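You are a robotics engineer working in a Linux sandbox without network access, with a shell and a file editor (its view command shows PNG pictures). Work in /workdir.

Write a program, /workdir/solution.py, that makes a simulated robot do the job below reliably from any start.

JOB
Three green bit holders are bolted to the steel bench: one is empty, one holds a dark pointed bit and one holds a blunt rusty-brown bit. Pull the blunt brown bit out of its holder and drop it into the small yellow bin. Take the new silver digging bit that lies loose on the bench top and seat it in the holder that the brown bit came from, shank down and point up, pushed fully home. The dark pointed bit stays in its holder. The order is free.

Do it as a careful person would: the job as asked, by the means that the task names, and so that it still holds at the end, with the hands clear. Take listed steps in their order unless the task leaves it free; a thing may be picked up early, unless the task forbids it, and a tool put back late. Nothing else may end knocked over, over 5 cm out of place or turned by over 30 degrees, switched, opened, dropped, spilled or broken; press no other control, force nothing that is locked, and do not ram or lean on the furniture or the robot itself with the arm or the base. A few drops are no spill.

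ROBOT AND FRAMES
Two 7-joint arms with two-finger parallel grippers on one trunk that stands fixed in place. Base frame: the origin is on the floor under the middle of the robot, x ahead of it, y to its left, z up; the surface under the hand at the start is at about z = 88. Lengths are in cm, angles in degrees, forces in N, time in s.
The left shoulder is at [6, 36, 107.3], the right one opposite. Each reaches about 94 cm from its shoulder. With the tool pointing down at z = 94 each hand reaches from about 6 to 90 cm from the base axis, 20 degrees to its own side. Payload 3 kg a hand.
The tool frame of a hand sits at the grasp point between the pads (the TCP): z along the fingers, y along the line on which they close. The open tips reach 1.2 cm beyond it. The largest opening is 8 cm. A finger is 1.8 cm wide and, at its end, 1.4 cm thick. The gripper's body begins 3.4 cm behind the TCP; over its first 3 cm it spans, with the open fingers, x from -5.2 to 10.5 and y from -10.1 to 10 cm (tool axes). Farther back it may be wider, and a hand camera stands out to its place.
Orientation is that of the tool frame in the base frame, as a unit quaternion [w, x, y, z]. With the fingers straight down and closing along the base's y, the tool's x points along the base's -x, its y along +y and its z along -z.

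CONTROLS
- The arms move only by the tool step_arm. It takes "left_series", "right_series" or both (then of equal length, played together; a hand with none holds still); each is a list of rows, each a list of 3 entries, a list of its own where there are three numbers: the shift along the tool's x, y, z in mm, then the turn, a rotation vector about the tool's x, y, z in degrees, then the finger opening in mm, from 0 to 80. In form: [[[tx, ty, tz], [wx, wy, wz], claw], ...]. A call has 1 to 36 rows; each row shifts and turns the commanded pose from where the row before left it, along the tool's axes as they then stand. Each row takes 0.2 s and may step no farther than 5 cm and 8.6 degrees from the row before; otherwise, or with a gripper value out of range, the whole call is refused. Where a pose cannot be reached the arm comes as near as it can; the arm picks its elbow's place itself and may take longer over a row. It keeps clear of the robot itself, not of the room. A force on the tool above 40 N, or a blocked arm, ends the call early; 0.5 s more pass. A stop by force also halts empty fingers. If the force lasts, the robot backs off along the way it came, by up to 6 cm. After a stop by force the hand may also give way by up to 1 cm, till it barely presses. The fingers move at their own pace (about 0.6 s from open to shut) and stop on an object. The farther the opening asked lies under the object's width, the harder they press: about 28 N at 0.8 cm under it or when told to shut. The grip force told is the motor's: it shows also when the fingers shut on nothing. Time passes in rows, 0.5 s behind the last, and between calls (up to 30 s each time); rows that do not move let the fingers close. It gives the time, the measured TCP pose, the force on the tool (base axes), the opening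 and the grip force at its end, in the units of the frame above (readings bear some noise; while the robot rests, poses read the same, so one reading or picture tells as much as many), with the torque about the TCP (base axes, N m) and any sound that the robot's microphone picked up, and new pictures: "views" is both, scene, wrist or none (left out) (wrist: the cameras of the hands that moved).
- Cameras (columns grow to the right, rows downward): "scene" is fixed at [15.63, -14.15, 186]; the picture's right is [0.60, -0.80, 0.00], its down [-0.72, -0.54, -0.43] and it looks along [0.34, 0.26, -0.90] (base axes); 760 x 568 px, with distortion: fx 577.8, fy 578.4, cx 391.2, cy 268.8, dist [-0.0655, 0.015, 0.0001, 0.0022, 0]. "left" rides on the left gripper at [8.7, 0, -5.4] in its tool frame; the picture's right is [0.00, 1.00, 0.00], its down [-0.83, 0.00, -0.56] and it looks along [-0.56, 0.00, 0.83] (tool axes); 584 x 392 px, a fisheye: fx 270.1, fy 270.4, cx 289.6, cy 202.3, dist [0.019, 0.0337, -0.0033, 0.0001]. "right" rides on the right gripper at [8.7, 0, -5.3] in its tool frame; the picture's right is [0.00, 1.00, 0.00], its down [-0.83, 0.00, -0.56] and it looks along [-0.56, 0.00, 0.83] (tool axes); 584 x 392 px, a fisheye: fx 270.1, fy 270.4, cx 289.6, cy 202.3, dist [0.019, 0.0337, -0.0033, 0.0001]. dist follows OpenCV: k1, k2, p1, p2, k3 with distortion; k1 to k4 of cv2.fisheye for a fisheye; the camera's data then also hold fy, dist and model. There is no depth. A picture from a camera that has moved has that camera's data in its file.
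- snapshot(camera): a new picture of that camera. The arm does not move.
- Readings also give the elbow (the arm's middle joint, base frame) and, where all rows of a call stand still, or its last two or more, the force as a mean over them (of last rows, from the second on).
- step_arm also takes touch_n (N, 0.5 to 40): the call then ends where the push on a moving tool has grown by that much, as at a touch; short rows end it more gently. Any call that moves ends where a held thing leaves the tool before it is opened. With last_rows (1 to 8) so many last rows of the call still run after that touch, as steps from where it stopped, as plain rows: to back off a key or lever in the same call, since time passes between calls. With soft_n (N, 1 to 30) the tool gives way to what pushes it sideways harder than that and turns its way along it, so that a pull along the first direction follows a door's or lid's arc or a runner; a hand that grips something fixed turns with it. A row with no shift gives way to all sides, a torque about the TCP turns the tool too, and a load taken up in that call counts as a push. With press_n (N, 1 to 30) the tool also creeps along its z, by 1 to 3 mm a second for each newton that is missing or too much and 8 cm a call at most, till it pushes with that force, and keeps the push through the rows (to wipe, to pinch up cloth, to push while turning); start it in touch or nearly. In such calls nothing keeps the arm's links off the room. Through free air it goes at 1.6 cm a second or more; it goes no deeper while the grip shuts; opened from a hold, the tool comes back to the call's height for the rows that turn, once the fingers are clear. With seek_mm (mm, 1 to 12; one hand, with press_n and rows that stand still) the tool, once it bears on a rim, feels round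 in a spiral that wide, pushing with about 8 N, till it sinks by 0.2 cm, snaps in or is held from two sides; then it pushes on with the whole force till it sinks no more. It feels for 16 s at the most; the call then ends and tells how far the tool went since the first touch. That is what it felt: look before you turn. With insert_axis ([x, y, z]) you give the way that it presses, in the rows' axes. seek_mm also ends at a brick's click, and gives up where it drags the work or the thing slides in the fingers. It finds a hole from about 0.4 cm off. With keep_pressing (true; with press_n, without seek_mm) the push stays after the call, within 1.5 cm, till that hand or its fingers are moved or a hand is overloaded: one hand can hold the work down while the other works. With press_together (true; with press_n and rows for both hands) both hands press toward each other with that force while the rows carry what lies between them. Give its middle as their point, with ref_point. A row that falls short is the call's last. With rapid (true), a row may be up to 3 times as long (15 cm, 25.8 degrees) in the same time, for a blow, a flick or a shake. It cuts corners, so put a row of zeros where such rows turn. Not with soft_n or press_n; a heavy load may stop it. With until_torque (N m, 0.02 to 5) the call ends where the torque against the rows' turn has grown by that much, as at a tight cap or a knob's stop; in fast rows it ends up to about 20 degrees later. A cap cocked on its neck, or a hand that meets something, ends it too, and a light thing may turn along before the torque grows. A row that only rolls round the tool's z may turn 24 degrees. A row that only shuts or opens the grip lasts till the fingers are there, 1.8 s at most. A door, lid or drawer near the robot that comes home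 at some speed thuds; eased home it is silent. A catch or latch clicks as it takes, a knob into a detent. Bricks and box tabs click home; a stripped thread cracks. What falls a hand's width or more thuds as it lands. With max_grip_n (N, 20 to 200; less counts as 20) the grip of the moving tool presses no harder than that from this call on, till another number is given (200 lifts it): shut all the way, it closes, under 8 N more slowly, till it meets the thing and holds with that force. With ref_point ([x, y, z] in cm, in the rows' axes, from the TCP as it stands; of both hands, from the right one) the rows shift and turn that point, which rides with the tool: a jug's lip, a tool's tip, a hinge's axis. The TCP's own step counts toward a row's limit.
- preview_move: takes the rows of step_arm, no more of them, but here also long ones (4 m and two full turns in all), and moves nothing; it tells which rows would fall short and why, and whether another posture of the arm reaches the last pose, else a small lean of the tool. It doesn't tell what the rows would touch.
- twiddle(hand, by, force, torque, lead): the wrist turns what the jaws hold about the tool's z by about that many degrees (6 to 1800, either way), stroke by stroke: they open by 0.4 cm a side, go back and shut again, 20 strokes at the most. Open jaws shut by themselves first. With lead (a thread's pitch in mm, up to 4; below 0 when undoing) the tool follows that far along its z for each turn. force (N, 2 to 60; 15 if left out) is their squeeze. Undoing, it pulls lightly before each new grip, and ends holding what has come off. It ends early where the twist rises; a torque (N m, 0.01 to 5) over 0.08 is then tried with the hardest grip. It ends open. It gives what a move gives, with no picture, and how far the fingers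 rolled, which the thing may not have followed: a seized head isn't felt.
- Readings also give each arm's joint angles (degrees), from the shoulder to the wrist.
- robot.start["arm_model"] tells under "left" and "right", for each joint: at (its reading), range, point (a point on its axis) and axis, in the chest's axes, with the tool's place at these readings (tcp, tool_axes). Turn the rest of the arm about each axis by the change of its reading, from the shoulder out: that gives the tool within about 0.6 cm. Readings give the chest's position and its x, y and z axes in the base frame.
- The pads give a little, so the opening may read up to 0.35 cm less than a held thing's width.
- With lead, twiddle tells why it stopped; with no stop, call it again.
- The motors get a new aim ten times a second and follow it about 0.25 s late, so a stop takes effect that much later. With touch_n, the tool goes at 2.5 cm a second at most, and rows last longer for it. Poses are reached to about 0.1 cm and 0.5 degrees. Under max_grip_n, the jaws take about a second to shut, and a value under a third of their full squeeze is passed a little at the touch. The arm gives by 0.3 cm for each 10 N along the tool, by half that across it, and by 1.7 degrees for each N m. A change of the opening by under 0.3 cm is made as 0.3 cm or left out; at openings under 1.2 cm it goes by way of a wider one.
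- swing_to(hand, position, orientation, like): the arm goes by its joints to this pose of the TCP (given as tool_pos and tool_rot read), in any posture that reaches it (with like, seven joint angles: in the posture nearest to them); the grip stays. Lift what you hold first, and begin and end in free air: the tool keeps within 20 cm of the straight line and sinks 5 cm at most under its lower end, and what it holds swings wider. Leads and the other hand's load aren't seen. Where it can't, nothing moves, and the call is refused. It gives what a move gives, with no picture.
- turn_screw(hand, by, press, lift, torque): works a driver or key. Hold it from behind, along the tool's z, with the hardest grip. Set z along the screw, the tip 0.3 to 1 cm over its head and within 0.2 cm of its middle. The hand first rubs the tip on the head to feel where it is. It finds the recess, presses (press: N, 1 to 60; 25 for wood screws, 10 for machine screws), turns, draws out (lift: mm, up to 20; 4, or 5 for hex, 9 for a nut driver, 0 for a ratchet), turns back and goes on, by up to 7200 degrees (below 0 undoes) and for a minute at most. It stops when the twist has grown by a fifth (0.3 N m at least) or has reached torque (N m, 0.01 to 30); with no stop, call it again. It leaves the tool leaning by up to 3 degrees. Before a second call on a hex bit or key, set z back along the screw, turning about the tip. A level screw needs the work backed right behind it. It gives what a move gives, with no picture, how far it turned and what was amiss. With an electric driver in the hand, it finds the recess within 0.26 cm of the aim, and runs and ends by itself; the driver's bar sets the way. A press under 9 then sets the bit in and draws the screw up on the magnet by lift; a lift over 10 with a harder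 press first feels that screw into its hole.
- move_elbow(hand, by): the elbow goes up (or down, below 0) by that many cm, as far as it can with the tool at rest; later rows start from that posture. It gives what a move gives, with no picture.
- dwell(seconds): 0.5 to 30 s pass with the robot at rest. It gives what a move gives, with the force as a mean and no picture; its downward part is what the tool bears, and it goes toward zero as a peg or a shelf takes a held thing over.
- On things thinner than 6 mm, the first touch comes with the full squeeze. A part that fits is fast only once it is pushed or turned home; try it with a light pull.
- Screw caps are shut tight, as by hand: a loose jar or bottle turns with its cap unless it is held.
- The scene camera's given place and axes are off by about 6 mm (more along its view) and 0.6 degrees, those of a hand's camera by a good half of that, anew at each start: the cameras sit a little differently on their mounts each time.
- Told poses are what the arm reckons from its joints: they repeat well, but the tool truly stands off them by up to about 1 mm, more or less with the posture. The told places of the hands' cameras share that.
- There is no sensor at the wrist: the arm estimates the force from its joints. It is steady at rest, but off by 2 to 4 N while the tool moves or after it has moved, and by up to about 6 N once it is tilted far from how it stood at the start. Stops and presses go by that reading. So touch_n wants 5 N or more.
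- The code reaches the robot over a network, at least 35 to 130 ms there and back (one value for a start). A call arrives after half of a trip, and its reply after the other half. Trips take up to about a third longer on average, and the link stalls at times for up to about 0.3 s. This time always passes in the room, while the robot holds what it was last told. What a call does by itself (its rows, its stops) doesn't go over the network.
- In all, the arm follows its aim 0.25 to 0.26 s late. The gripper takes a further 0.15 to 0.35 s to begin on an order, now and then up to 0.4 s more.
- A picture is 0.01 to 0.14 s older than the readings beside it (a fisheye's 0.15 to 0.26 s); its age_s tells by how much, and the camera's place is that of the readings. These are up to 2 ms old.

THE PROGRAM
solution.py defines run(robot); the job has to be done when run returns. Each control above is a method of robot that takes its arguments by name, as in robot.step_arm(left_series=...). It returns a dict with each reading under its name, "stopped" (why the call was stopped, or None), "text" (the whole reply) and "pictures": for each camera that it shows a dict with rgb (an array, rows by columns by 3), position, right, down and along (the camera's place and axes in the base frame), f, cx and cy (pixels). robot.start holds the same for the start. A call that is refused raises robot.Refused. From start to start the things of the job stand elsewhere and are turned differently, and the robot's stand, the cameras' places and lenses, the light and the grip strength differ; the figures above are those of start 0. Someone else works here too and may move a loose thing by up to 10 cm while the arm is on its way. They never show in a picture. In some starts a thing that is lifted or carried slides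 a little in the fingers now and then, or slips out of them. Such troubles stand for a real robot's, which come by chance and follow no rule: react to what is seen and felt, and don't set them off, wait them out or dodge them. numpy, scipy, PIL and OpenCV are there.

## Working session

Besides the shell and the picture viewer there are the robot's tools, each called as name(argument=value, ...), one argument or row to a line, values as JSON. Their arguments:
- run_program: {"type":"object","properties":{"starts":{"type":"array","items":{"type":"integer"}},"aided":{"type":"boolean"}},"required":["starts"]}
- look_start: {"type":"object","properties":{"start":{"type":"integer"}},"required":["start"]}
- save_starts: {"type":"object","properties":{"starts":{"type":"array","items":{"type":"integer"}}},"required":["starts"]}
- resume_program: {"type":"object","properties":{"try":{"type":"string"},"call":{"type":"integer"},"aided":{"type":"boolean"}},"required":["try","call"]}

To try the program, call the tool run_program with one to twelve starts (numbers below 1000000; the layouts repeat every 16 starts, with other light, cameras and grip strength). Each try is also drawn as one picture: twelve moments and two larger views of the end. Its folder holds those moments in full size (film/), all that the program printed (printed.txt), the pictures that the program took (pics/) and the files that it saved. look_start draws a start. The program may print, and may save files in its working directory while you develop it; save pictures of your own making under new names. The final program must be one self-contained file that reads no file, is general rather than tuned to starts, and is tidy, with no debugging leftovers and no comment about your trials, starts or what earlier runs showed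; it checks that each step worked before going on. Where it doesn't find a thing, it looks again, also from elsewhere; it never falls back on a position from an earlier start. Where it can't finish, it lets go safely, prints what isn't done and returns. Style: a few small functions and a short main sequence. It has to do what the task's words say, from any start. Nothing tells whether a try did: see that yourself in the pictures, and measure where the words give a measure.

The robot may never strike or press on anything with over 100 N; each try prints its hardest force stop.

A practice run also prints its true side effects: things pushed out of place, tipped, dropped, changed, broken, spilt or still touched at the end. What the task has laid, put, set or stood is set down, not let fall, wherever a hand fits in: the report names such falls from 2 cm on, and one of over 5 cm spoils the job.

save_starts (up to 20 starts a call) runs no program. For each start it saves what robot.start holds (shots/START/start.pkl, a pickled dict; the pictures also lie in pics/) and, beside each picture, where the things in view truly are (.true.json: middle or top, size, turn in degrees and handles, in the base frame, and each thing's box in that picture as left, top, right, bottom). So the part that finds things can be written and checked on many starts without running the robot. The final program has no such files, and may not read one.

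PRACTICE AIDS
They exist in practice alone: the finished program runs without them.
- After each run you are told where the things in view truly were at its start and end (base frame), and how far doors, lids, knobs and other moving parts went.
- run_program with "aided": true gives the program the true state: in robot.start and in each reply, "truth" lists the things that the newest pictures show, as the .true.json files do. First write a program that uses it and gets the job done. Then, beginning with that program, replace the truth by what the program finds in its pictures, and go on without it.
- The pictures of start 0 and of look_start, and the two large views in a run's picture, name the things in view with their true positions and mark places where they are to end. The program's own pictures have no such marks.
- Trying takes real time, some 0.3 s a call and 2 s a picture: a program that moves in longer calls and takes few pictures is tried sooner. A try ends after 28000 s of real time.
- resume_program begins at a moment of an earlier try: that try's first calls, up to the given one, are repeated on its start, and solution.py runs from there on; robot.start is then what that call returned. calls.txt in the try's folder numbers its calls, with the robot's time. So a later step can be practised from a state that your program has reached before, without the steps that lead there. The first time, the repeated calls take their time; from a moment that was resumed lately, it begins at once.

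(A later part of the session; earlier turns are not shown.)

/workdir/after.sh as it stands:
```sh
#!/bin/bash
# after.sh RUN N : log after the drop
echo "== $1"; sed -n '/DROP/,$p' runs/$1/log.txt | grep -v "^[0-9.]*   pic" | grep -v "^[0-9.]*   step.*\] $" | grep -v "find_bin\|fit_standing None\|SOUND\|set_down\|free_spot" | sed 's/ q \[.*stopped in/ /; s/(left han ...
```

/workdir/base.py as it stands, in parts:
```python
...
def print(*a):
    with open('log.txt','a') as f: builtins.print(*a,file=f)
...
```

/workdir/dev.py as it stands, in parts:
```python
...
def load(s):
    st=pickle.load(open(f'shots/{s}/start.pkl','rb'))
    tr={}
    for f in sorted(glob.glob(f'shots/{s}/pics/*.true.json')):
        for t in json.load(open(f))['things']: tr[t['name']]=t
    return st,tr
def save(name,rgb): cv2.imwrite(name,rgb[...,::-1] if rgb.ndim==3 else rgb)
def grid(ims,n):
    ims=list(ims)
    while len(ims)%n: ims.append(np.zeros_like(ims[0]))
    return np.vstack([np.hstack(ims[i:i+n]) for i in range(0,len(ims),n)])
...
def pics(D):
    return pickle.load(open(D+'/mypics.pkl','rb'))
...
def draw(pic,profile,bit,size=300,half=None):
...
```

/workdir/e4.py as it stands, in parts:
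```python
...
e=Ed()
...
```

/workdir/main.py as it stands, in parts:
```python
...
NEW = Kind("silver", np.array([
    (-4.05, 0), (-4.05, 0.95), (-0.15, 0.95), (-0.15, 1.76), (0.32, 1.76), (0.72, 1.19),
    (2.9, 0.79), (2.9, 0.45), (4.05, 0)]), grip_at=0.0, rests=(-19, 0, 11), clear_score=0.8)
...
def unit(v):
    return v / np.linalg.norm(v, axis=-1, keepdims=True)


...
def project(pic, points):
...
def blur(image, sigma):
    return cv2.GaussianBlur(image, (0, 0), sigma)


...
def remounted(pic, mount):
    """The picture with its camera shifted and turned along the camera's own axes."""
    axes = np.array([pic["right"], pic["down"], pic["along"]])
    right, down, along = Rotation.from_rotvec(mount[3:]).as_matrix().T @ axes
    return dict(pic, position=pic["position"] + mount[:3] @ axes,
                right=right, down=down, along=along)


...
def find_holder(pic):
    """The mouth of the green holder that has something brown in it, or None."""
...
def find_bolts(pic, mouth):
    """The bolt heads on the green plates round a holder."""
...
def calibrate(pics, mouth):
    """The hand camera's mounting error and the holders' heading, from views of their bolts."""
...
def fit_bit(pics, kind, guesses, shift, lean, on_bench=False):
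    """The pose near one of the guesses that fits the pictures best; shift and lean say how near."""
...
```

run_program(
  starts=[22,23,28,29,30,31],
  aided=true,
)

```text
start 22: the program ran to its end; ended at 346 s after 172 calls; force stops 0; side effects: new bit was dropped, not set down; picture: runs/020_start22/film.png
truly, at the start (base frame, cm): first bit holder middle [38.0, 7.0, 90.4], turned 90.0 degrees; blunt digging bit middle [38.0, 7.0, 92.4], turned 90.0 degrees; swarf bin middle [81.7, 20.1, 91.7], turned 72.0 degrees; new digging bit middle [59.0, -13.9, 89.6], turned -180.0 degrees; rivet press crank middle [50.0, -26.9, 110.3], turned to 0.0 degrees (shut 0.0, open 1130.0); rivet press ram middle [50.0, -32.0, 98.0], slid to 0.0 (shut 0.0, open 2.6); third tooth nut middle [57.0, 22.0, 94.0], turned to 45.0 degrees (shut -1080.0, open 60.0); joining pin middle [76.0, -20.0, 90.9], slid to 0.0 (shut 0.0, open 1.0); first tooth nut middle [57.0, -2.0, 94.0], turned to 45.0 degrees (shut -1080.0, open 60.0); joining link middle [76.0, -20.0, 89.8], turned 90.0 degrees; second tooth nut middle [57.0, 10.0, 94.0], turned to 45.0 degrees (shut -1080.0, open 60.0); hub bearing middle [74.0, -38.0, 93.3], slid to 0.0 (shut 0.0, open 1.5); headed boom pin middle [39.0, -10.0, 95.7], slid to 0.0 (shut 0.0, open 1.2); idler hub middle [74.0, -38.0, 90.2], turned 90.0 degrees; new spark plug middle [63.0, 40.0, 90.8], turned 90.0 degrees; part-worn digging bit middle [38.0, 15.5, 93.0], turned 90.0 degrees
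truly, at the end (base frame, cm): first bit holder middle [38.0, 7.0, 90.4], turned 90.0 degrees; blunt digging bit middle [81.9, 20.2, 91.6], turned 78.0 degrees; swarf bin middle [81.7, 20.1, 91.7], turned 72.0 degrees; new digging bit middle [38.0, 7.0, 93.3], turned -90.0 degrees; arbor press lever middle [49.4, -58.2, 134.4], turned to -0.0 degrees (shut 0.0, open 110.0); rivet press crank middle [50.0, -26.9, 110.3], turned to 0.0 degrees (shut 0.0, open 1130.0); rivet press ram middle [50.0, -32.0, 98.0], slid to 0.0 (shut 0.0, open 2.6); arbor press ram middle [57.0, -64.0, 114.2], slid to -0.0 (shut 0.0, open 7.0)
truly, parts that move: rivet press crank turns from 0 (shut) to 1130 (open) degrees: 0 at the start, 0 to 0 on the way, 0 at the end; rivet press ram slides from 0 (shut) to 26 (open) mm: 0 at the start, 0 to 0 on the way, 0 at the end; third tooth nut turns from -1080 (shut) to 60 (open) degrees: 45 at the start, 45 to 45 on the way, 45 at the end; joining pin slides from 0 (shut) to 10 (open) mm: 0 at the start, 0 to 0 on the way, 0 at the end; first tooth nut turns from -1080 (shut) to 60 (open) degrees: 45 at the start, 45 to 45 on the way, 45 at the end; second tooth nut turns from -1080 (shut) to 60 (open) degrees: 45 at the start, 45 to 45 on the way, 45 at the end; hub bearing slides from 0 (shut) to 15 (open) mm: 0 at the start, 0 to 0 on the way, 0 at the end; headed boom pin slides from 0 (shut) to 12 (open) mm: 0 at the start, 0 to 0 on the way, 0 at the end
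Trying again: the bit is not in the fingers.
Trying again: the silver bit needs another grip.
Done.

start 23: the program ran to its end; ended at 277 s after 145 calls; force stops 0; side effects: none; picture: runs/020_start23/film.png
truly, at the start (base frame, cm): first bit holder middle [38.0, 7.0, 90.4], turned 90.0 degrees; blunt digging bit middle [38.0, 7.0, 92.4], turned 90.0 degrees; swarf bin middle [83.5, 15.9, 91.7], turned -100.0 degrees; new digging bit middle [59.0, -13.9, 89.6], turned -180.0 degrees; rivet press crank middle [50.0, -26.9, 110.3], turned to 0.0 degrees (shut 0.0, open 1130.0); rivet press ram middle [50.0, -32.0, 98.0], slid to 0.0 (shut 0.0, open 2.6); hub bearing middle [74.0, -38.0, 93.3], slid to 0.0 (shut 0.0, open 1.5); joining pin middle [76.0, -20.0, 90.9], slid to 0.0 (shut 0.0, open 1.0); third tooth nut middle [57.0, 22.0, 94.0], turned to 45.0 degrees (shut -1080.0, open 60.0); joining link middle [76.0, -20.0, 89.8], turned 90.0 degrees; first tooth nut middle [57.0, -2.0, 94.0], turned to 45.0 degrees (shut -1080.0, open 60.0); part-worn digging bit middle [38.0, 15.5, 93.0], turned 90.0 degrees; second tooth nut middle [57.0, 10.0, 94.0], turned to 45.0 degrees (shut -1080.0, open 60.0); idler hub middle [74.0, -38.0, 90.2], turned 90.0 degrees; headed boom pin middle [39.0, -10.0, 95.7], slid to 0.0 (shut 0.0, open 1.2); arbor press ram middle [57.0, -64.0, 114.2], slid to -0.0 (shut 0.0, open 7.0)
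truly, at the end (base frame, cm): first bit holder middle [38.0, 7.0, 90.4], turned 90.0 degrees; blunt digging bit middle [83.0, 16.1, 89.9], turned -105.0 degrees; swarf bin middle [83.5, 15.9, 91.7], turned -100.0 degrees; new digging bit middle [38.0, 7.0, 93.3], turned 90.0 degrees; arbor press lever middle [49.4, -58.2, 134.4], turned to -0.0 degrees (shut 0.0, open 110.0); rivet press crank middle [50.0, -26.9, 110.3], turned to 0.0 degrees (shut 0.0, open 1130.0); arbor press ram middle [57.0, -64.0, 114.2], slid to -0.0 (shut 0.0, open 7.0)
truly, parts that move: rivet press crank turns from 0 (shut) to 1130 (open) degrees: 0 at the start, 0 to 0 on the way, 0 at the end; rivet press ram slides from 0 (shut) to 26 (open) mm: 0 at the start, 0 to 0 on the way, 0 at the end; hub bearing slides from 0 (shut) to 15 (open) mm: 0 at the start, 0 to 0 on the way, 0 at the end; joining pin slides from 0 (shut) to 10 (open) mm: 0 at the start, 0 to 0 on the way, 0 at the end; third tooth nut turns from -1080 (shut) to 60 (open) degrees: 45 at the start, 45 to 45 on the way, 45 at the end; first tooth nut turns from -1080 (shut) to 60 (open) degrees: 45 at the start, 45 to 45 on the way, 45 at the end; second tooth nut turns from -1080 (shut) to 60 (open) degrees: 45 at the start, 45 to 45 on the way, 45 at the end; headed boom pin slides from 0 (shut) to 12 (open) mm: 0 at the start, 0 to 0 on the way, 0 at the end
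Trying again: the bit is not in the fingers.
Done.

start 28: the program ran to its end; ended at 497 s after 255 calls; force stops 0; side effects: none; picture: runs/020_start28/film.png
truly, at the start (base frame, cm): first bit holder middle [38.0, 7.0, 90.4], turned 90.0 degrees; blunt digging bit middle [38.0, 7.0, 92.4], turned 90.0 degrees; swarf bin middle [80.2, 5.8, 91.7], turned -68.0 degrees; new digging bit middle [59.0, -13.9, 89.6], turned -180.0 degrees; rivet press crank middle [50.0, -26.9, 110.3], turned to 0.0 degrees (shut 0.0, open 1130.0); rivet press ram middle [50.0, -32.0, 98.0], slid to 0.0 (shut 0.0, open 2.6); headed boom pin middle [39.0, -10.0, 95.7], slid to 0.0 (shut 0.0, open 1.2); third tooth nut middle [57.0, 22.0, 94.0], turned to 45.0 degrees (shut -1080.0, open 60.0); part-worn digging bit middle [38.0, 15.5, 93.0], turned 90.0 degrees; first tooth nut middle [57.0, -2.0, 94.0], turned to 45.0 degrees (shut -1080.0, open 60.0); second tooth nut middle [57.0, 10.0, 94.0], turned to 45.0 degrees (shut -1080.0, open 60.0); arbor press lever middle [49.4, -58.2, 134.4], turned to -0.0 degrees (shut 0.0, open 110.0); joining pin middle [76.0, -20.0, 90.9], slid to 0.0 (shut 0.0, open 1.0); hub bearing middle [74.0, -38.0, 93.3], slid to 0.0 (shut 0.0, open 1.5); joining link middle [76.0, -20.0, 89.8], turned 90.0 degrees; new spark plug middle [63.0, 40.0, 90.8], turned 90.0 degrees
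truly, at the end (base frame, cm): first bit holder middle [38.0, 7.0, 90.4], turned 90.0 degrees; blunt digging bit middle [79.7, 7.6, 89.9], turned -107.0 degrees; swarf bin middle [82.0, 6.2, 91.7], turned -72.0 degrees; new digging bit middle [38.0, 7.0, 93.3], turned 91.0 degrees; arbor press lever middle [49.4, -58.2, 134.4], turned to -0.0 degrees (shut 0.0, open 110.0); rivet press crank middle [50.0, -26.9, 110.3], turned to 0.0 degrees (shut 0.0, open 1130.0); arbor press ram middle [57.0, -64.0, 114.2], slid to -0.0 (shut 0.0, open 7.0)
truly, parts that move: rivet press crank turns from 0 (shut) to 1130 (open) degrees: 0 at the start, 0 to 0 on the way, 0 at the end; rivet press ram slides from 0 (shut) to 26 (open) mm: 0 at the start, 0 to 0 on the way, 0 at the end; headed boom pin slides from 0 (shut) to 12 (open) mm: 0 at the start, 0 to 0 on the way, 0 at the end; third tooth nut turns from -1080 (shut) to 60 (open) degrees: 45 at the start, 45 to 45 on the way, 45 at the end; first tooth nut turns from -1080 (shut) to 60 (open) degrees: 45 at the start, 45 to 45 on the way, 45 at the end; second tooth nut turns from -1080 (shut) to 60 (open) degrees: 45 at the start, 45 to 45 on the way, 45 at the end; arbor press lever turns from 0 (shut) to 110 (open) degrees: -0 at the start, -0 to -0 on the way, -0 at the end; joining pin slides from 0 (shut) to 10 (open) mm: 0 at the start, 0 to 0 on the way, 0 at the end
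Trying again: the bit is not in the fingers.
Trying again: the bit is not in the fingers.
Done.

start 29: the program ran to its end; ended at 301 s after 154 calls; force stops 1, the hardest at 40 N; side effects: none; picture: runs/020_start29/film.png
truly, at the start (base frame, cm): first bit holder middle [38.0, 7.0, 90.4], turned 90.0 degrees; blunt digging bit middle [38.0, 7.0, 92.4], turned 90.0 degrees; swarf bin middle [69.5, 6.8, 91.7], turned 179.0 degrees; new digging bit middle [59.0, -13.9, 89.6], turned -180.0 degrees; rivet press crank middle [50.0, -26.9, 110.3], turned to 0.0 degrees (shut 0.0, open 1130.0); headed boom pin middle [39.0, -10.0, 95.7], slid to 0.0 (shut 0.0, open 1.2); third tooth nut middle [57.0, 22.0, 94.0], turned to 45.0 degrees (shut -1080.0, open 60.0); new spark plug middle [63.0, 40.0, 90.8], turned 90.0 degrees; first tooth nut middle [57.0, -2.0, 94.0], turned to 45.0 degrees (shut -1080.0, open 60.0); second tooth nut middle [57.0, 10.0, 94.0], turned to 45.0 degrees (shut -1080.0, open 60.0); new oil filter middle [76.0, 47.0, 92.4], turned 90.0 degrees; part-worn digging bit middle [38.0, 15.5, 93.0], turned 90.0 degrees; arbor press lever middle [49.4, -58.2, 134.4], turned to -0.0 degrees (shut 0.0, open 110.0); joining pin middle [76.0, -20.0, 90.9], slid to 0.0 (shut 0.0, open 1.0); used oil filter middle [60.0, 62.5, 98.9], turned 90.0 degrees; hub bearing middle [74.0, -38.0, 93.3], slid to 0.0 (shut 0.0, open 1.5)
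truly, at the end (base frame, cm): first bit holder middle [38.0, 7.0, 90.4], turned 90.0 degrees; blunt digging bit middle [70.7, 4.2, 89.9], turned -116.0 degrees; swarf bin middle [69.5, 6.8, 91.7], turned 179.0 degrees; new digging bit middle [38.0, 7.0, 93.3], turned 91.0 degrees; arbor press lever middle [49.4, -58.2, 134.4], turned to -0.0 degrees (shut 0.0, open 110.0); rivet press crank middle [50.0, -26.9, 110.3], turned to 0.0 degrees (shut 0.0, open 1130.0); rivet press ram middle [50.0, -32.0, 98.0], slid to 0.0 (shut 0.0, open 2.6); arbor press ram middle [57.0, -64.0, 114.2], slid to -0.0 (shut 0.0, open 7.0)
truly, parts that move: rivet press crank turns from 0 (shut) to 1130 (open) degrees: 0 at the start, 0 to 0 on the way, 0 at the end; headed boom pin slides from 0 (shut) to 12 (open) mm: 0 at the start, 0 to 0 on the way, 0 at the end; third tooth nut turns from -1080 (shut) to 60 (open) degrees: 45 at the start, 45 to 45 on the way, 45 at the end; first tooth nut turns from -1080 (shut) to 60 (open) degrees: 45 at the start, 45 to 45 on the way, 45 at the end; second tooth nut turns from -1080 (shut) to 60 (open) degrees: 45 at the start, 45 to 45 on the way, 45 at the end; arbor press lever turns from 0 (shut) to 110 (open) degrees: -0 at the start, -0 to -0 on the way, -0 at the end; joining pin slides from 0 (shut) to 10 (open) mm: 0 at the start, 0 to 0 on the way, 0 at the end; hub bearing slides from 0 (shut) to 15 (open) mm: 0 at the start, 0 to 0 on the way, 0 at the end
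Trying again: the bit is not in the fingers.
Done.

start 30: the program ran to its end; ended at 436 s after 230 calls; force stops 0; side effects: new bit was dropped, not set down; picture: runs/020_start30/film.png
truly, at the start (base frame, cm): first bit holder middle [43.0, 7.0, 90.4], turned 90.0 degrees; blunt digging bit middle [43.0, 7.0, 92.4], turned 90.0 degrees; swarf bin middle [87.2, -5.8, 91.7], turned -71.0 degrees; new digging bit middle [64.0, -13.9, 89.6], turned -180.0 degrees; rivet press crank middle [55.0, -26.9, 110.3], turned to 0.0 degrees (shut 0.0, open 1130.0); rivet press ram middle [55.0, -32.0, 98.0], slid to 0.0 (shut 0.0, open 2.6); third tooth nut middle [62.0, 22.0, 94.0], turned to 45.0 degrees (shut -1080.0, open 60.0); arbor press lever middle [54.4, -58.2, 134.4], turned to -0.0 degrees (shut 0.0, open 110.0); second tooth nut middle [62.0, 10.0, 94.0], turned to 45.0 degrees (shut -1080.0, open 60.0); hub bearing middle [79.0, -38.0, 93.3], slid to 0.0 (shut 0.0, open 1.5); arbor press ram middle [62.0, -64.0, 114.2], slid to -0.0 (shut 0.0, open 7.0); headed boom pin middle [44.0, -10.0, 95.7], slid to 0.0 (shut 0.0, open 1.2); idler hub middle [79.0, -38.0, 90.2], turned 90.0 degrees; joining pin middle [81.0, -20.0, 90.9], slid to 0.0 (shut 0.0, open 1.0); joining link middle [81.0, -20.0, 89.8], turned 90.0 degrees; part-worn digging bit middle [43.0, 15.5, 93.0], turned 90.0 degrees
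truly, at the end (base frame, cm): first bit holder middle [43.0, 7.0, 90.4], turned 90.0 degrees; blunt digging bit middle [87.7, -5.6, 89.9], turned 62.0 degrees; swarf bin middle [87.3, -5.9, 91.7], turned -71.0 degrees; new digging bit middle [52.1, 7.9, 89.7], turned 174.0 degrees; arbor press lever middle [54.4, -58.2, 134.4], turned to -0.0 degrees (shut 0.0, open 110.0); rivet press crank middle [55.0, -26.9, 110.3], turned to 0.0 degrees (shut 0.0, open 1130.0); rivet press ram middle [55.0, -32.0, 98.0], slid to 0.0 (shut 0.0, open 2.6)
truly, parts that move: rivet press crank turns from 0 (shut) to 1130 (open) degrees: 0 at the start, 0 to 0 on the way, 0 at the end; rivet press ram slides from 0 (shut) to 26 (open) mm: 0 at the start, 0 to 0 on the way, 0 at the end; third tooth nut turns from -1080 (shut) to 60 (open) degrees: 45 at the start, 45 to 45 on the way, 45 at the end; arbor press lever turns from 0 (shut) to 110 (open) degrees: -0 at the start, -0 to -0 on the way, -0 at the end; second tooth nut turns from -1080 (shut) to 60 (open) degrees: 45 at the start, 45 to 45 on the way, 45 at the end; hub bearing slides from 0 (shut) to 15 (open) mm: 0 at the start, 0 to 0 on the way, 0 at the end; arbor press ram slides from 0 (shut) to 70 (open) mm: -0 at the start, -0 to -0 on the way, -0 at the end; headed boom pin slides from 0 (shut) to 12 (open) mm: 0 at the start, 0 to 0 on the way, 0 at the end
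Trying again: the bit is not in the fingers.
Trying again: the silver bit is no longer where it was seen.
Trying again: the silver bit was not found.
Trying again: the silver bit was not found.
Trying again: the silver bit was not found.
Stopped: the silver bit was not found. Not done: standing the silver bit in the holder, pushing the silver bit home.

start 31: the program ran to its end; ended at 259 s after 137 calls; force stops 0; side effects: none; picture: runs/020_start31/film.png
truly, at the start (base frame, cm): first bit holder middle [33.0, 12.0, 90.4], turned 90.0 degrees; blunt digging bit middle [33.0, 12.0, 92.4], turned 90.0 degrees; swarf bin middle [73.1, 13.8, 91.7], turned -105.0 degrees; new digging bit middle [54.0, -8.9, 89.6], turned -180.0 degrees; rivet press crank middle [45.0, -21.9, 110.3], turned to 0.0 degrees (shut 0.0, open 1130.0); third tooth nut middle [52.0, 27.0, 94.0], turned to 45.0 degrees (shut -1080.0, open 60.0); second tooth nut middle [52.0, 15.0, 94.0], turned to 45.0 degrees (shut -1080.0, open 60.0); headed boom pin middle [34.0, -5.0, 95.7], slid to 0.0 (shut 0.0, open 1.2); new spark plug middle [58.0, 45.0, 90.8], turned 90.0 degrees; rivet press ram middle [45.0, -27.0, 98.0], slid to 0.0 (shut 0.0, open 2.6); first tooth nut middle [52.0, 3.0, 94.0], turned to 45.0 degrees (shut -1080.0, open 60.0); part-worn digging bit middle [33.0, 20.5, 93.0], turned 90.0 degrees; new oil filter middle [71.0, 52.0, 92.4], turned 90.0 degrees; used oil filter middle [55.0, 67.5, 98.9], turned 90.0 degrees; joining pin middle [71.0, -15.0, 90.9], slid to 0.0 (shut 0.0, open 1.0); joining link middle [71.0, -15.0, 89.8], turned 90.0 degrees
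truly, at the end (base frame, cm): first bit holder middle [33.0, 12.0, 90.4], turned 90.0 degrees; blunt digging bit middle [74.4, 13.6, 91.6], turned 72.0 degrees; swarf bin middle [73.1, 13.8, 91.7], turned -105.0 degrees; new digging bit middle [33.0, 12.0, 93.3], turned 90.0 degrees; arbor press lever middle [44.4, -53.2, 134.4], turned to -0.0 degrees (shut 0.0, open 110.0); rivet press crank middle [45.0, -21.9, 110.3], turned to 0.0 degrees (shut 0.0, open 1130.0); arbor press ram middle [52.0, -59.0, 114.2], slid to -0.0 (shut 0.0, open 7.0)
truly, parts that move: rivet press crank turns from 0 (shut) to 1130 (open) degrees: 0 at the start, 0 to 0 on the way, 0 at the end; third tooth nut turns from -1080 (shut) to 60 (open) degrees: 45 at the start, 45 to 45 on the way, 45 at the end; second tooth nut turns from -1080 (shut) to 60 (open) degrees: 45 at the start, 45 to 45 on the way, 45 at the end; headed boom pin slides from 0 (shut) to 12 (open) mm: 0 at the start, 0 to 0 on the way, 0 at the end; rivet press ram slides from 0 (shut) to 26 (open) mm: 0 at the start, 0 to 0 on the way, 0 at the end; first tooth nut turns from -1080 (shut) to 60 (open) degrees: 45 at the start, 45 to 45 on the way, 45 at the end; joining pin slides from 0 (shut) to 10 (open) mm: 0 at the start, 0 to 0 on the way, 0 at the end; arbor press lever turns from 0 (shut) to 110 (open) degrees: -0 at the start, -0 to -0 on the way, -0 at the end
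Trying again: the bit is not in the fingers.
Done.
```

```bash
cd /workdir && ./after.sh 020_start28 22;  ./after.sh 020_start29 16; ./after.sh 020_start30 12; grep -h "swing\|REFUSED" runs/020_start23/log.txt | cut -c1-150; grep -h "40 N\|above" runs/020_start29/log.txt | cut -c1-260
```

```text
== 020_start28
45.6 DROP [44.37, 6.7, 105.18]
61.3 lies_in_bin False ([45.0, -1.9, 89.6], 42.0, 90) ([80.2, 5.8, 91.7], -68.0, 0)
81.5 fit_loose Bit([45.56 -2.68 89.73] [ 0.65 -0.73  0.21] 1.19) ([45.0, -1.9, 89.6], 42.0, 90)
88.4 fit_loose Bit([56.61 15.48 89.79] [-0.65 -0.74  0.19] 0.84) ([45.0, -1.9, 89.6], 42.0, 90)
94.8 fit_loose Bit([56.34  3.23 89.7 ] [-0.63 -0.6  -0.5 ] 0.82) ([45.0, -1.9, 89.6], 42.0, 90)
105.4 fit_loose Bit([56.18 27.01 90.01] [-0.    0.02 -1.  ] 0.97) ([45.0, -1.9, 89.6], 42.0, 90)
116.3 fit_loose Bit([55.92 -6.34 89.92] [ 0.13  0.06 -0.99] 0.67) ([45.0, -1.9, 89.6], 42.0, 90)
126.7 find_loose Bit([45.56 -2.68 89.73] [ 0.65 -0.73  0.21] 1.19) ([45.0, -1.9, 89.6], 42.0, 90)
155.6   step l 3 {'touch_n': 9} [46.2, -3.45, 95.12] F [0.6, 0.8, 1.1] w 5.48  row 3 
170.7   step l 3 {'touch_n': 9} [46.26, -3.42, 95.15] F [0.0, 0.8, 1.0] w 5.48  row 3 
186.4 fit_loose Bit([45.56 -2.68 89.54] [ 0.66 -0.75 -0.01] 1.46) ([45.0, -1.9, 89.6], 42.0, 90)
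193.4   step l 2 {'touch_n': 9} [46.24, -3.45, 93.04] F [0.5, 0.4, 1.7] w 6.38  row 1 
209.7 fit_loose Bit([45.45 -2.64 89.6 ] [ 0.67 -0.74 -0.01] 1.42) ([45.0, -1.9, 89.6], 42.0, 90)
216.4   step l 2 {'touch_n': 9} [46.19, -3.45, 93.0] F [1.4, 0.4, 0.0] w 6.38  row 1 
228.9 fit_loose Bit([45.55 -2.59 89.59] [ 0.67 -0.74  0.  ] 1.48) ([45.0, -1.9, 89.6], 42.0, 90)
235.8   step l 2 {'touch_n': 9} [46.14, -3.3, 93.05] F [0.3, 0.5, 0.0] w 6.38  row 1 
249.2 fit_loose Bit([45.54 -2.68 89.51] [ 0.66 -0.75 -0.01] 1.41) ([45.0, -1.9, 89.6], 42.0, 90)
261.0 pick_up Bit([-0.6  -0.81  0.04] [0.57 0.82 0.01] 1.41) ([44.4, -2.1, 94.1], 51.0, 87)
264.7   step l 11 {} [71.03, 3.19, 105.82] F [0.2, 0.6, -1.0] w 0.0  row 9 (left hand): the held thing left the tool; the commanded pose is now the me
281.2 lies_in_bin False ([71.0, 8.4, 89.6], 52.0, 90) ([81.9, 6.2, 91.7], -72.0, 0)
304.4 fit_loose Bit([70.31  8.76 89.66] [-0.73  0.52 -0.45] 1.22) ([71.0, 8.4, 89.6], 52.0, 90)
304.4 find_loose Bit([70.31  8.76 89.66] [-0.73  0.52 -0.45] 1.22) ([71.0, 8.4, 89.6], 52.0, 90)
== 020_start29
45.5 DROP [40.89, 7.06, 105.03]
61.4 lies_in_bin False ([46.1, 5.9, 89.6], 81.0, 90) ([69.5, 6.8, 91.7], 179.0, 0)
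81.7 fit_loose Bit([56.67  2.98 89.95] [ 0.   -0.06 -1.  ] 0.89) ([46.1, 5.9, 89.6], 81.0, 90)
81.7 fit_loose Bit([46.94  6.04 89.76] [ 0.96 -0.16  0.22] 1.26) ([46.1, 5.9, 89.6], 81.0, 90)
81.7 find_loose Bit([46.94  6.04 89.76] [ 0.96 -0.16  0.22] 1.26) ([46.1, 5.9, 89.6], 81.0, 90)
106.5 fit_loose Bit([47.17  5.85 89.85] [ 0.99 -0.15  0.01] 1.42) ([46.1, 5.9, 89.6], 81.0, 90)
114.7   step l 2 {'touch_n': 9} [48.03, 5.75, 90.79] F [-1.3, -3.4, -0.2] w 5.48  row 2 
131.2 fit_loose Bit([46.72  5.92 89.88] [ 0.99 -0.16  0.  ] 1.49) ([46.1, 5.9, 89.6], 81.0, 90)
139.2   step l 2 {'touch_n': 9} [47.81, 5.82, 90.72] F [-0.7, -3.5, -0.2] w 5.48  row 2 
142.4 pick_up Bit([ 1.08 -0.1   0.93] [-1.    0.01 -0.  ] 1.49) ([46.1, 6.0, 94.0], 81.0, 90)
161.5 lies_in_bin True ([70.7, 4.2, 89.9], -116.0, 81) ([69.5, 6.8, 91.7], 179.0, 0)
183.6 fit_loose Bit([ 59.12 -13.79  89.77] [-0.    1.   -0.02] 0.94) ([59.0, -13.9, 89.6], -180.0, 89)
183.6 find_loose Bit([ 59.12 -13.79  89.77] [-0.    1.   -0.02] 0.94) ([59.0, -13.9, 89.6], -180.0, 89)
208.8 fit_loose Bit([ 59.02 -13.56  89.91] [0.01 1.   0.  ] 1.12) ([59.0, -13.9, 89.6], -180.0, 89)
219.9 pick_up Bit([0.03 0.   0.03] [ 1.    0.01 -0.01] 1.12) ([59.0, -14.0, 94.1], -180.0, 89)
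227.1 look_in_hand Bit([-0.01 -0.02  0.13] [ 1.    0.01 -0.01] 0.46) true in tool [-0.37  0.05  0.37] (92.0, 1)
== 020_start30
129.3 DROP [48.56, 1.41, 105.06]
132.1 insert SETBACK the bit is not in the fingers
157.0 fit_loose Bit([50.07  5.2  89.74] [-0.6  -0.8  -0.01] 0.63) ([52.1, 7.9, 89.7], 174.0, 109)
166.6 fit_loose Bit([52.06  7.78 89.77] [ 0.57  0.75 -0.33] 0.85) ([52.1, 7.9, 89.7], 174.0, 109)
166.6 find_loose Bit([52.06  7.78 89.77] [ 0.57  0.75 -0.33] 0.85) ([52.1, 7.9, 89.7], 174.0, 109)
189.5 fit_loose Bit([52.1   7.81 89.61] [ 0.58  0.74 -0.35] 0.68) ([52.1, 7.9, 89.7], 174.0, 109)
189.5 pick_up SETBACK the silver bit is no longer where it was seen
220.2 fit_loose Bit([50.16  5.3  89.8 ] [-0.62 -0.79 -0.02] 0.63) ([52.1, 7.9, 89.7], 174.0, 109)
230.4 fit_loose Bit([50.15 -6.92 89.75] [-0.07 -0.87 -0.49] 0.48) ([52.1, 7.9, 89.7], 174.0, 109)
249.3 fit_loose Bit([50.26  5.28 89.81] [-0.58 -0.82 -0.02] 0.64) ([52.1, 7.9, 89.7], 174.0, 109)
256.4 fit_loose Bit([68.46  0.06 89.72] [ 0.23  0.92 -0.31] 0.21) ([52.1, 7.9, 89.7], 174.0, 109)
256.4 find_loose SETBACK the silver bit was not found
4.8   step swing [31.98, -34.02, 136.0] [1.0, -43.9, 1.6, 113.8, 1.2, 110.1, 2.5] 
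7.9   step swing [31.99, 33.97, 135.99] [1.3, -44.0, 1.4, 113.9, 1.1, 110.0, 2.8] 
74.7   step swing [32.03, 34.02, 136.03] [0.3, -43.9, 2.0, 113.8, 1.4, 110.1, 2.2] 
150.3   step swing [31.96, 34.01, 136.02] [0.2, -44.0, 1.9, 113.9, 1.5, 110.1, 2.3] 
276.8   step swing [31.98, 33.97, 136.04] [0.5, -44.0, 1.8, 113.8, 1.5, 110.1, 2.2] 
114.7   step l 2 {'touch_n': 9} [48.03, 5.75, 90.79] F [-1.3, -3.4, -0.2] w 5.48 q [27, 9, 8, 134, -2, 37, -153] stopped in row 2 (left hand): the force on the tool passed its limit at 40 N (the readings are from after the 
```

```bash
cd /workdir && for d in runs/017_* runs/019_* runs/020_*; do echo "$d $(grep calibrate $d/log.txt | cut -d' ' -f3- | cut -c1-20) $(grep look_in_hand $d/log.txt | head -2| tail -1 | cut -d' ' -f3- | cut -c1-110) $(grep 'insert None' $d/log.txt | cut -d' ' -f4-) $(grep -c seek $d/log.txt)"; done | cut -c6-; sed -n '/^219.9/,$p' runs/020_start29/log.txt | grep -v "  pic" | sed 's/ q \[[^]]*\]//' | cut -c1-130 | head -24
```

```text
017_start108 [[ 0.26  0.14 -0.07  Bit([ 0.09 -0.02  0.04] [ 1.   -0.01  0.01] 0.48) true in tool [-0.   -0.07 -0.01] (90.0, 0) ([38.0, 7.0, 94.8], 90.0, 1) 0
017_start14 [[-0.28 -0.25 -0.56  Bit([0.09 0.01 0.02] [ 1.   -0.   -0.01] 0.48) true in tool [ 0.02  0.02 -0.06] (90.0, 1) ([43.0, 7.0, 94.8], 90.0, 0) 0
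017_start291010 [[-0.09 -0.01 -0.18  Bit([0.1  0.06 0.18] [ 1.   -0.01  0.  ] 0.47) true in tool [-0.08 -0.05  0.35] (91.0, 1) ([33.2, 12.2, 93.6], 92.0, 5) 0
017_start3 [[ 0.03  0.05 -0.14  Bit([-0.03  0.03  0.04] [ 1.   -0.01  0.01] 0.47) true in tool [-0.18  0.02  0.01] (90.0, 1) ([38.0, 7.0, 94.8], 90.0, 1) 0
019_start20 [[ 0.12 -0.03 -0.12  Bit([-0.   -0.01  0.12] [ 0.99 -0.04 -0.17] 0.50) true in tool [ 0.09 -0.02  0.02] (91.0, 1) ([33.0, 7.0, 95.1], 91.0, 1) 0
019_start21 [[-0.13  0.02  0.09  Bit([-0.08  0.05 -0.03] [ 0.99 -0.03 -0.11] 0.46) true in tool [-0.19 -0.    0.04] (81.0, 1) ([33.1, 12.0, 94.8], 79.0, 1) 0
019_start22 [[ 0.34 -0.24  0.02  Bit([ 0.03 -0.06 -0.07] [ 0.98  0.04 -0.17] 0.49) true in tool [-0.14  0.01  0.07] (-151.0, 1) ([37.6, 7.6, 94.1], -150.0, 14) 0
019_start23 [[ 0.3  -0.13 -0.49  Bit([-0.01  0.05  0.02] [1.   0.   0.01] 0.47) true in tool [-0.04 -0.05 -0.16] (86.0, 1) ([37.9, 7.0, 94.9], 86.0, 2) 0
019_start24 [[ 0.14 -0.57  0.22  Bit([-0.03 -0.01  0.05] [ 1.  0. -0.] 0.47) true in tool [-0.18 -0.04  0.16] (90.0, 1) ([33.2, 7.0, 93.3], 90.0, 0) 0
019_start25 [[-0.07 -0.02 -0.07  Bit([-0.12 -0.02  0.15] [ 0.99 -0.04 -0.17] 0.50) true in tool [-0.21 -0.04  0.08] (89.0, 1) ([33.0, 7.0, 94.9], 90.0, 1) 0
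019_start26 [[ 0.46 -0.04 -0.45    0
019_start27 [[ 0.11 -0.05 -0.06  Bit([ 0.05 -0.04  0.02] [ 1.    0.02 -0.09] 0.48) true in tool [-0.07  0.03  0.12] (118.0, 1) ([33.2, 11.9, 94.8], 122.0, 3) 0
020_start22 [[ 0.37 -0.22  0.02  Bit([-0.28 -0.02  0.12] [ 0.98  0.01 -0.18] 0.49) true in tool [-0.18 -0.01  0.24] (-93.0, 1) ([38.1, 7.0, 95.0], -94.0, 1) 0
020_start23 [[ 0.32 -0.11 -0.44  Bit([-0.05  0.06  0.58] [ 1. -0.  0.] 0.45) true in tool [0.01 0.04 0.37] (99.0, 0) ([37.9, 7.0, 94.8], 99.0, 2) 0
020_start28 [[-0.42  0.02 -0.18  Bit([ 0.05 -0.02  0.04] [1.   0.01 0.  ] 0.46) true in tool [-0.07 -0.01  0.15] (90.0, 1) ([38.1, 7.0, 95.6], 90.0, 1) 0
020_start29 [[-0.1   0.19  0.04  Bit([-0.04 -0.04  0.12] [ 1.    0.   -0.01] 0.46) true in tool [-0.34  0.01  0.39] (93.0, 1) ([38.2, 7.1, 93.3], 93.0, 0) 0
020_start30 [[-0.07 -0.21 -0.75    0
020_start31 [[-0.11 -0.17 -0.15  Bit([-0.08  0.12  0.39] [ 1.   -0.    0.01] 0.50) true in tool [0.04 0.06 0.17] (103.0, 1) ([32.9, 12.0, 95.0], 103.0, 2) 0
219.9   step l 5 {} [58.99, -13.66, 94.46] F [-1.4, -2.4, -3.8] w 3.51 
219.9 pick_up Bit([0.03 0.   0.03] [ 1.    0.01 -0.01] 1.12) ([59.0, -14.0, 94.1], -180.0, 89)
221.3   step l 4 {} [59.07, -13.67, 104.93] F [-1.0, -3.2, -3.4] w 3.51 
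225.0   step l 15 {} [37.92, 7.22, 105.1] F [-2.5, -2.3, -5.1] w 3.48 
226.0   step l 2 {} [37.93, 7.06, 100.73] F [-2.6, -1.1, -4.1] w 3.48 
227.1 look_in_hand Bit([-0.01 -0.02  0.13] [ 1.    0.01 -0.01] 0.46) true in tool [-0.37  0.05  0.37] (92.0, 1)
231.6   step l 3 {} [37.9, 7.12, 98.32] F [-2.4, -4.3, -3.7] w 3.48 
232.7 look_in_hand Bit([-0.04 -0.04  0.12] [ 1.    0.   -0.01] 0.46) true in tool [-0.34  0.01  0.39] (93.0, 1)
236.8   step l 1 {} [37.79, 7.14, 97.45] F [-2.3, -4.2, -3.1] w 3.48 
239.2   step l 9 {'touch_n': 8} [37.87, 7.1, 94.9] F [-2.6, -3.9, -5.6] w 3.48 
240.3 look_in_hand Bit([ 0.02 -0.03  0.14] [ 1.    0.   -0.02] 0.44) true in tool [-0.31  0.01  0.43] (92.0, 1)
245.6   step l 7 {'touch_n': 6} [37.93, 6.79, 94.9] F [-3.9, -3.7, -4.6] w 3.48 stopped in row 6 (left hand): the force on the too
246.4   step l 1 {} [37.91, 7.1, 94.96] F [-3.7, -4.3, -4.1] w 3.48 
246.4 feels_caught True
247.8   step l 2 {} [37.89, 7.09, 94.92] F [-3.8, -4.4, -2.4] w 5.48 
247.8 insert None ([38.2, 7.1, 93.3], 93.0, 0)
249.2   step l 4 {} [37.88, 7.12, 105.02] F [-2.5, -3.6, -3.8] w 5.48 
252.3   step l 12 {} [38.8, 7.12, 103.41] F [0.3, -1.8, 0.1] w 5.48 
256.5   step l 12 {} [38.02, 7.97, 103.43] F [-0.9, -3.8, -2.0] w 5.48 
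257.6 fit_standing Bit([38.23  7.18 93.2 ] [-0.01 -0.    1.  ] 0.48) ([38.2, 7.1, 93.3], 93.0, 0)
259.3   step l 1 {} [37.84, 7.2, 105.03] F [-0.9, -4.3, -3.0] w 5.48 
260.5   step l 3 {} [38.01, 7.16, 98.14] F [-0.7, -3.6, -1.5] w 5.48 
261.9   step l 2 {} [38.02, 7.15, 98.15] F [-0.8, -3.7, -1.7] w 2.7 
268.3   step l 34 {'touch_n': 31} [38.02, 7.04, 95.71] F [-1.2, -1.9, 4.0] w 2.57 stopped in row 29 (left hand): the force on the 
```

```bash
cd /workdir && cat > t15.py <<'EOF'
import dev,glob,pickle,re
from main import *
np.set_printoptions(precision=2,suppress=True,linewidth=220)
out=[]
for D in sorted(glob.glob('runs/017_*')+glob.glob('runs/019_*')+glob.glob('runs/020_*')):
    P=dev.pics(D); H=np.array(P[0]['truth']['first bit holder']['centre']); mouth=find_holder(P[0])
    m,h=calibrate(P[1:6],mouth)
    log=open(D+'/log.txt').read().split('\n')
    idx=[int(log[i-1].split()[2]) for i,l in enumerate(log) if 'look_in_hand Bit' in l][:2]
    out.append(dict(name=D,cal=P[1:6],mouth=mouth,H=H,m=m,hand=[P[i] for i in idx]))
    if len(out)<3:
      for p in P[1:6]:
        b=find_bolts(remounted(p,m),mouth)-H; print(D[5:],b[np.lexsort((b[:,0].round(),b[:,1].round()))][:,:2].ravel())
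pickle.dump(out,open('cal.pkl','wb'))
EOF
python3 t15.py
```

```text
017_start108 [-3.53 -3.06  3.48 -3.06 -3.52  2.98  3.5   2.96 -3.52  5.46  3.49  5.46 -3.53 14.03]
017_start108 [-3.5  -3.03 -3.51  2.99 -3.51  5.51 -3.47 11.54 -3.49 14.04]
017_start108 [-3.51  3.04  3.52  2.95  3.54  5.48 -3.51  5.54 -3.44 11.5   3.58 11.5  -3.42 14.    3.59 13.97]
017_start108 [ 3.5  -3.04  3.54  2.98  3.54  5.46  3.55 11.53  3.56 13.98]
017_start108 [ 3.5  -3.    3.53  3.02  3.52  5.5   3.53 11.52  3.55 13.98]
017_start14 [-3.51 -3.02 -3.5   3.04 -3.49  5.51 -3.49 14.07]
017_start14 [-3.47 -3.03 -3.46  3.03 -3.46  5.54 -3.43 11.6  -3.46 14.11]
017_start14 [-3.5   3.05 -3.48  5.55  3.58  5.54 -3.47 11.57  3.57 11.58 -3.46 14.07  3.57 14.06]
017_start14 [ 3.55 -2.97  3.56  3.05  3.57  5.51  3.58 11.62  3.57 14.05]
017_start14 [ 3.54 -3.01  3.54  3.03  3.55  5.52  3.54 11.54  3.56 14.03]
```

```bash
cd /workdir && cat > t16.py <<'EOF'
import dev,glob,pickle,re
from main import *
np.set_printoptions(precision=2,suppress=True,linewidth=220)
C=pickle.load(open('cal.pkl','rb')); ims=[]
for c in C:
    if not c['hand']: continue
    B=np.array([[c['H'][0]+sx*3.5,c['H'][1]+sy*3+8.5*k,89.33] for sx in(1,-1) for sy in(1,-1) for k in range(3)])
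    V=[]
    for p in c['cal']:
        q=remounted(p,c['m']); s=find_bolts(q,c['mouth']); d=cdist(s,B); ok=d.min(1)<.4; V.append((p,B[d.argmin(1)][ok],project(q,s)[ok]))
    f=lambda x:np.concatenate([(project(remounted(p,x[:6]),b+[x[6],x[7],0])-u).ravel() for p,b,u in V]+[x[:3]/.35,x[3:6]/.006])
    r=least_squares(f,np.zeros(8),loss='soft_l1',x_scale='jac'); m2=r.x[:6]; c['m2']=m2
    p=c['hand'][1]; R=Rotation.from_quat(np.roll(p['rot'],-1)).as_matrix(); t=np.array(p['truth']['new digging bit']['centre']); s=''
    for m in (c['m'],m2):
        q=remounted(p,m); b=fit_bit([q],NEW,[(t,Z),(t+.2*X,Z),(t-.2*X,Z)],.4,8); e=b.centre-t; ray=unit(t-q['position'])
        s+=f' | e {e} along {e@ray:.2f} {b.score:.2f}'
    g=np.float32(p['rgb']).mean(2); sharp=np.percentile(abs(cv2.Laplacian(blur(g,.7),-1)),99.5)/np.percentile(abs(cv2.Laplacian(blur(g,2),-1)),99.5)
    print(c['name'][5:].ljust(16),(m2-c['m'])[:3],np.degrees(m2-c['m'])[3:],s,'sharp',round(sharp,1),'mean',int(g.mean()))
    ims.append(dev.draw(q,NEW.profile,b,300))
dev.save('hand.png',dev.grid([ims[i] for i in (0,2,7,14,15,12)],3))
pickle.dump(C,open('cal.pkl','wb'))
EOF
python3 t16.py
```

```text
017_start108     [ 0.01 -0.01  0.05] [-0.02 -0.01 -0.17]  | e [ 0.04 -0.05  0.1 ] along -0.06 0.48 | e [ 0.08 -0.08  0.08] along -0.02 0.48 sharp 4.5 mean 95
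017_start14      [ 0.01 -0.03  0.1 ] [-0.06 -0.01 -0.07]  | e [0.08 0.02 0.05] along -0.00 0.48 | e [0.17 0.01 0.02] along 0.07 0.48 sharp 3.8 mean 87
017_start291010  [-0.   -0.07  0.24] [-0.15  0.    0.11]  | e [-0.14 -0.13  0.17] along -0.23 0.47 | e [ 0.06 -0.09  0.08] along -0.05 0.47 sharp 3.3 mean 87
017_start3       [-0.   -0.03  0.15] [-0.06  0.   -0.13]  | e [ 0.03 -0.01  0.15] along -0.11 0.47 | e [ 0.15 -0.02  0.09] along -0.00 0.47 sharp 4.3 mean 84
019_start20      [-0.   -0.01  0.01] [-0.03  0.01 -0.05]  | e [ 0.07 -0.01 -0.1 ] along 0.12 0.50 | e [ 0.09 -0.01 -0.13] along 0.16 0.50 sharp 3.3 mean 86
019_start21      [-0.01 -0.07  0.23] [-0.16  0.    0.36]  | e [-0.04 -0.07  0.12] along -0.13 0.46 | e [0.14 0.02 0.  ] along 0.06 0.46 sharp 3.8 mean 82
019_start22      [ 0.02 -0.1   0.31] [-0.23 -0.05  0.04]  | e [-0.1   0.09  0.14] along -0.17 0.48 | e [0.15 0.07 0.03] along 0.02 0.49 sharp 2.9 mean 75
019_start23      [ 0.01  0.03 -0.08] [ 0.05 -0.03  0.24]  | e [ 0.2  -0.1   0.02] along 0.08 0.47 | e [ 0.12 -0.08  0.05] along 0.02 0.46 sharp 4.2 mean 90
019_start24      [ 0.01 -0.05  0.31] [-0.13 -0.01 -0.09]  | e [-0.12 -0.03  0.15] along -0.19 0.47 | e [ 0.15 -0.05  0.02] along 0.05 0.46 sharp 3.2 mean 91
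019_start25      [ 0.03 -0.05  0.2 ] [-0.11 -0.04 -0.1 ]  | e [ 0.07 -0.02  0.11] along -0.08 0.50 | e [ 0.23 -0.05  0.03] along 0.06 0.50 sharp 3.6 mean 86
019_start27      [ 0.01 -0.04  0.17] [-0.07 -0.   -0.21]  | e [-0.11  0.07  0.1 ] along -0.14 0.48 | e [0.04 0.07 0.03] along -0.01 0.48 sharp 4.3 mean 74
020_start22      [ 0.02 -0.11  0.32] [-0.23 -0.04 -0.04]  | e [-0.13  0.01 -0.06] along 0.01 0.49 | e [ 0.12 -0.01 -0.21] along 0.23 0.49 sharp 2.9 mean 81
020_start23      [ 0.01  0.01 -0.09] [ 0.03 -0.04  0.25]  | e [ 0.21 -0.02 -0.05] along 0.16 0.45 | e [ 0.14 -0.01 -0.01] along 0.09 0.45 sharp 4.3 mean 96
020_start28      [ 0.01 -0.06  0.21] [-0.14  0.    0.06]  | e [-0.12  0.01  0.15] along -0.19 0.46 | e [0.05 0.01 0.08] along -0.04 0.46 sharp 3.1 mean 82
020_start29      [-0.01 -0.11  0.43] [-0.24  0.02  0.02]  | e [-0.29  0.06  0.32] along -0.43 0.46 | e [0.11 0.06 0.12] along -0.05 0.46 sharp 4.0 mean 88
020_start31      [-0.01  0.02 -0.09] [0.04 0.01 0.16]  | e [ 0.22 -0.02 -0.11] along 0.21 0.50 | e [ 0.14 -0.02 -0.09] along 0.15 0.50 sharp 2.7 mean 75
```

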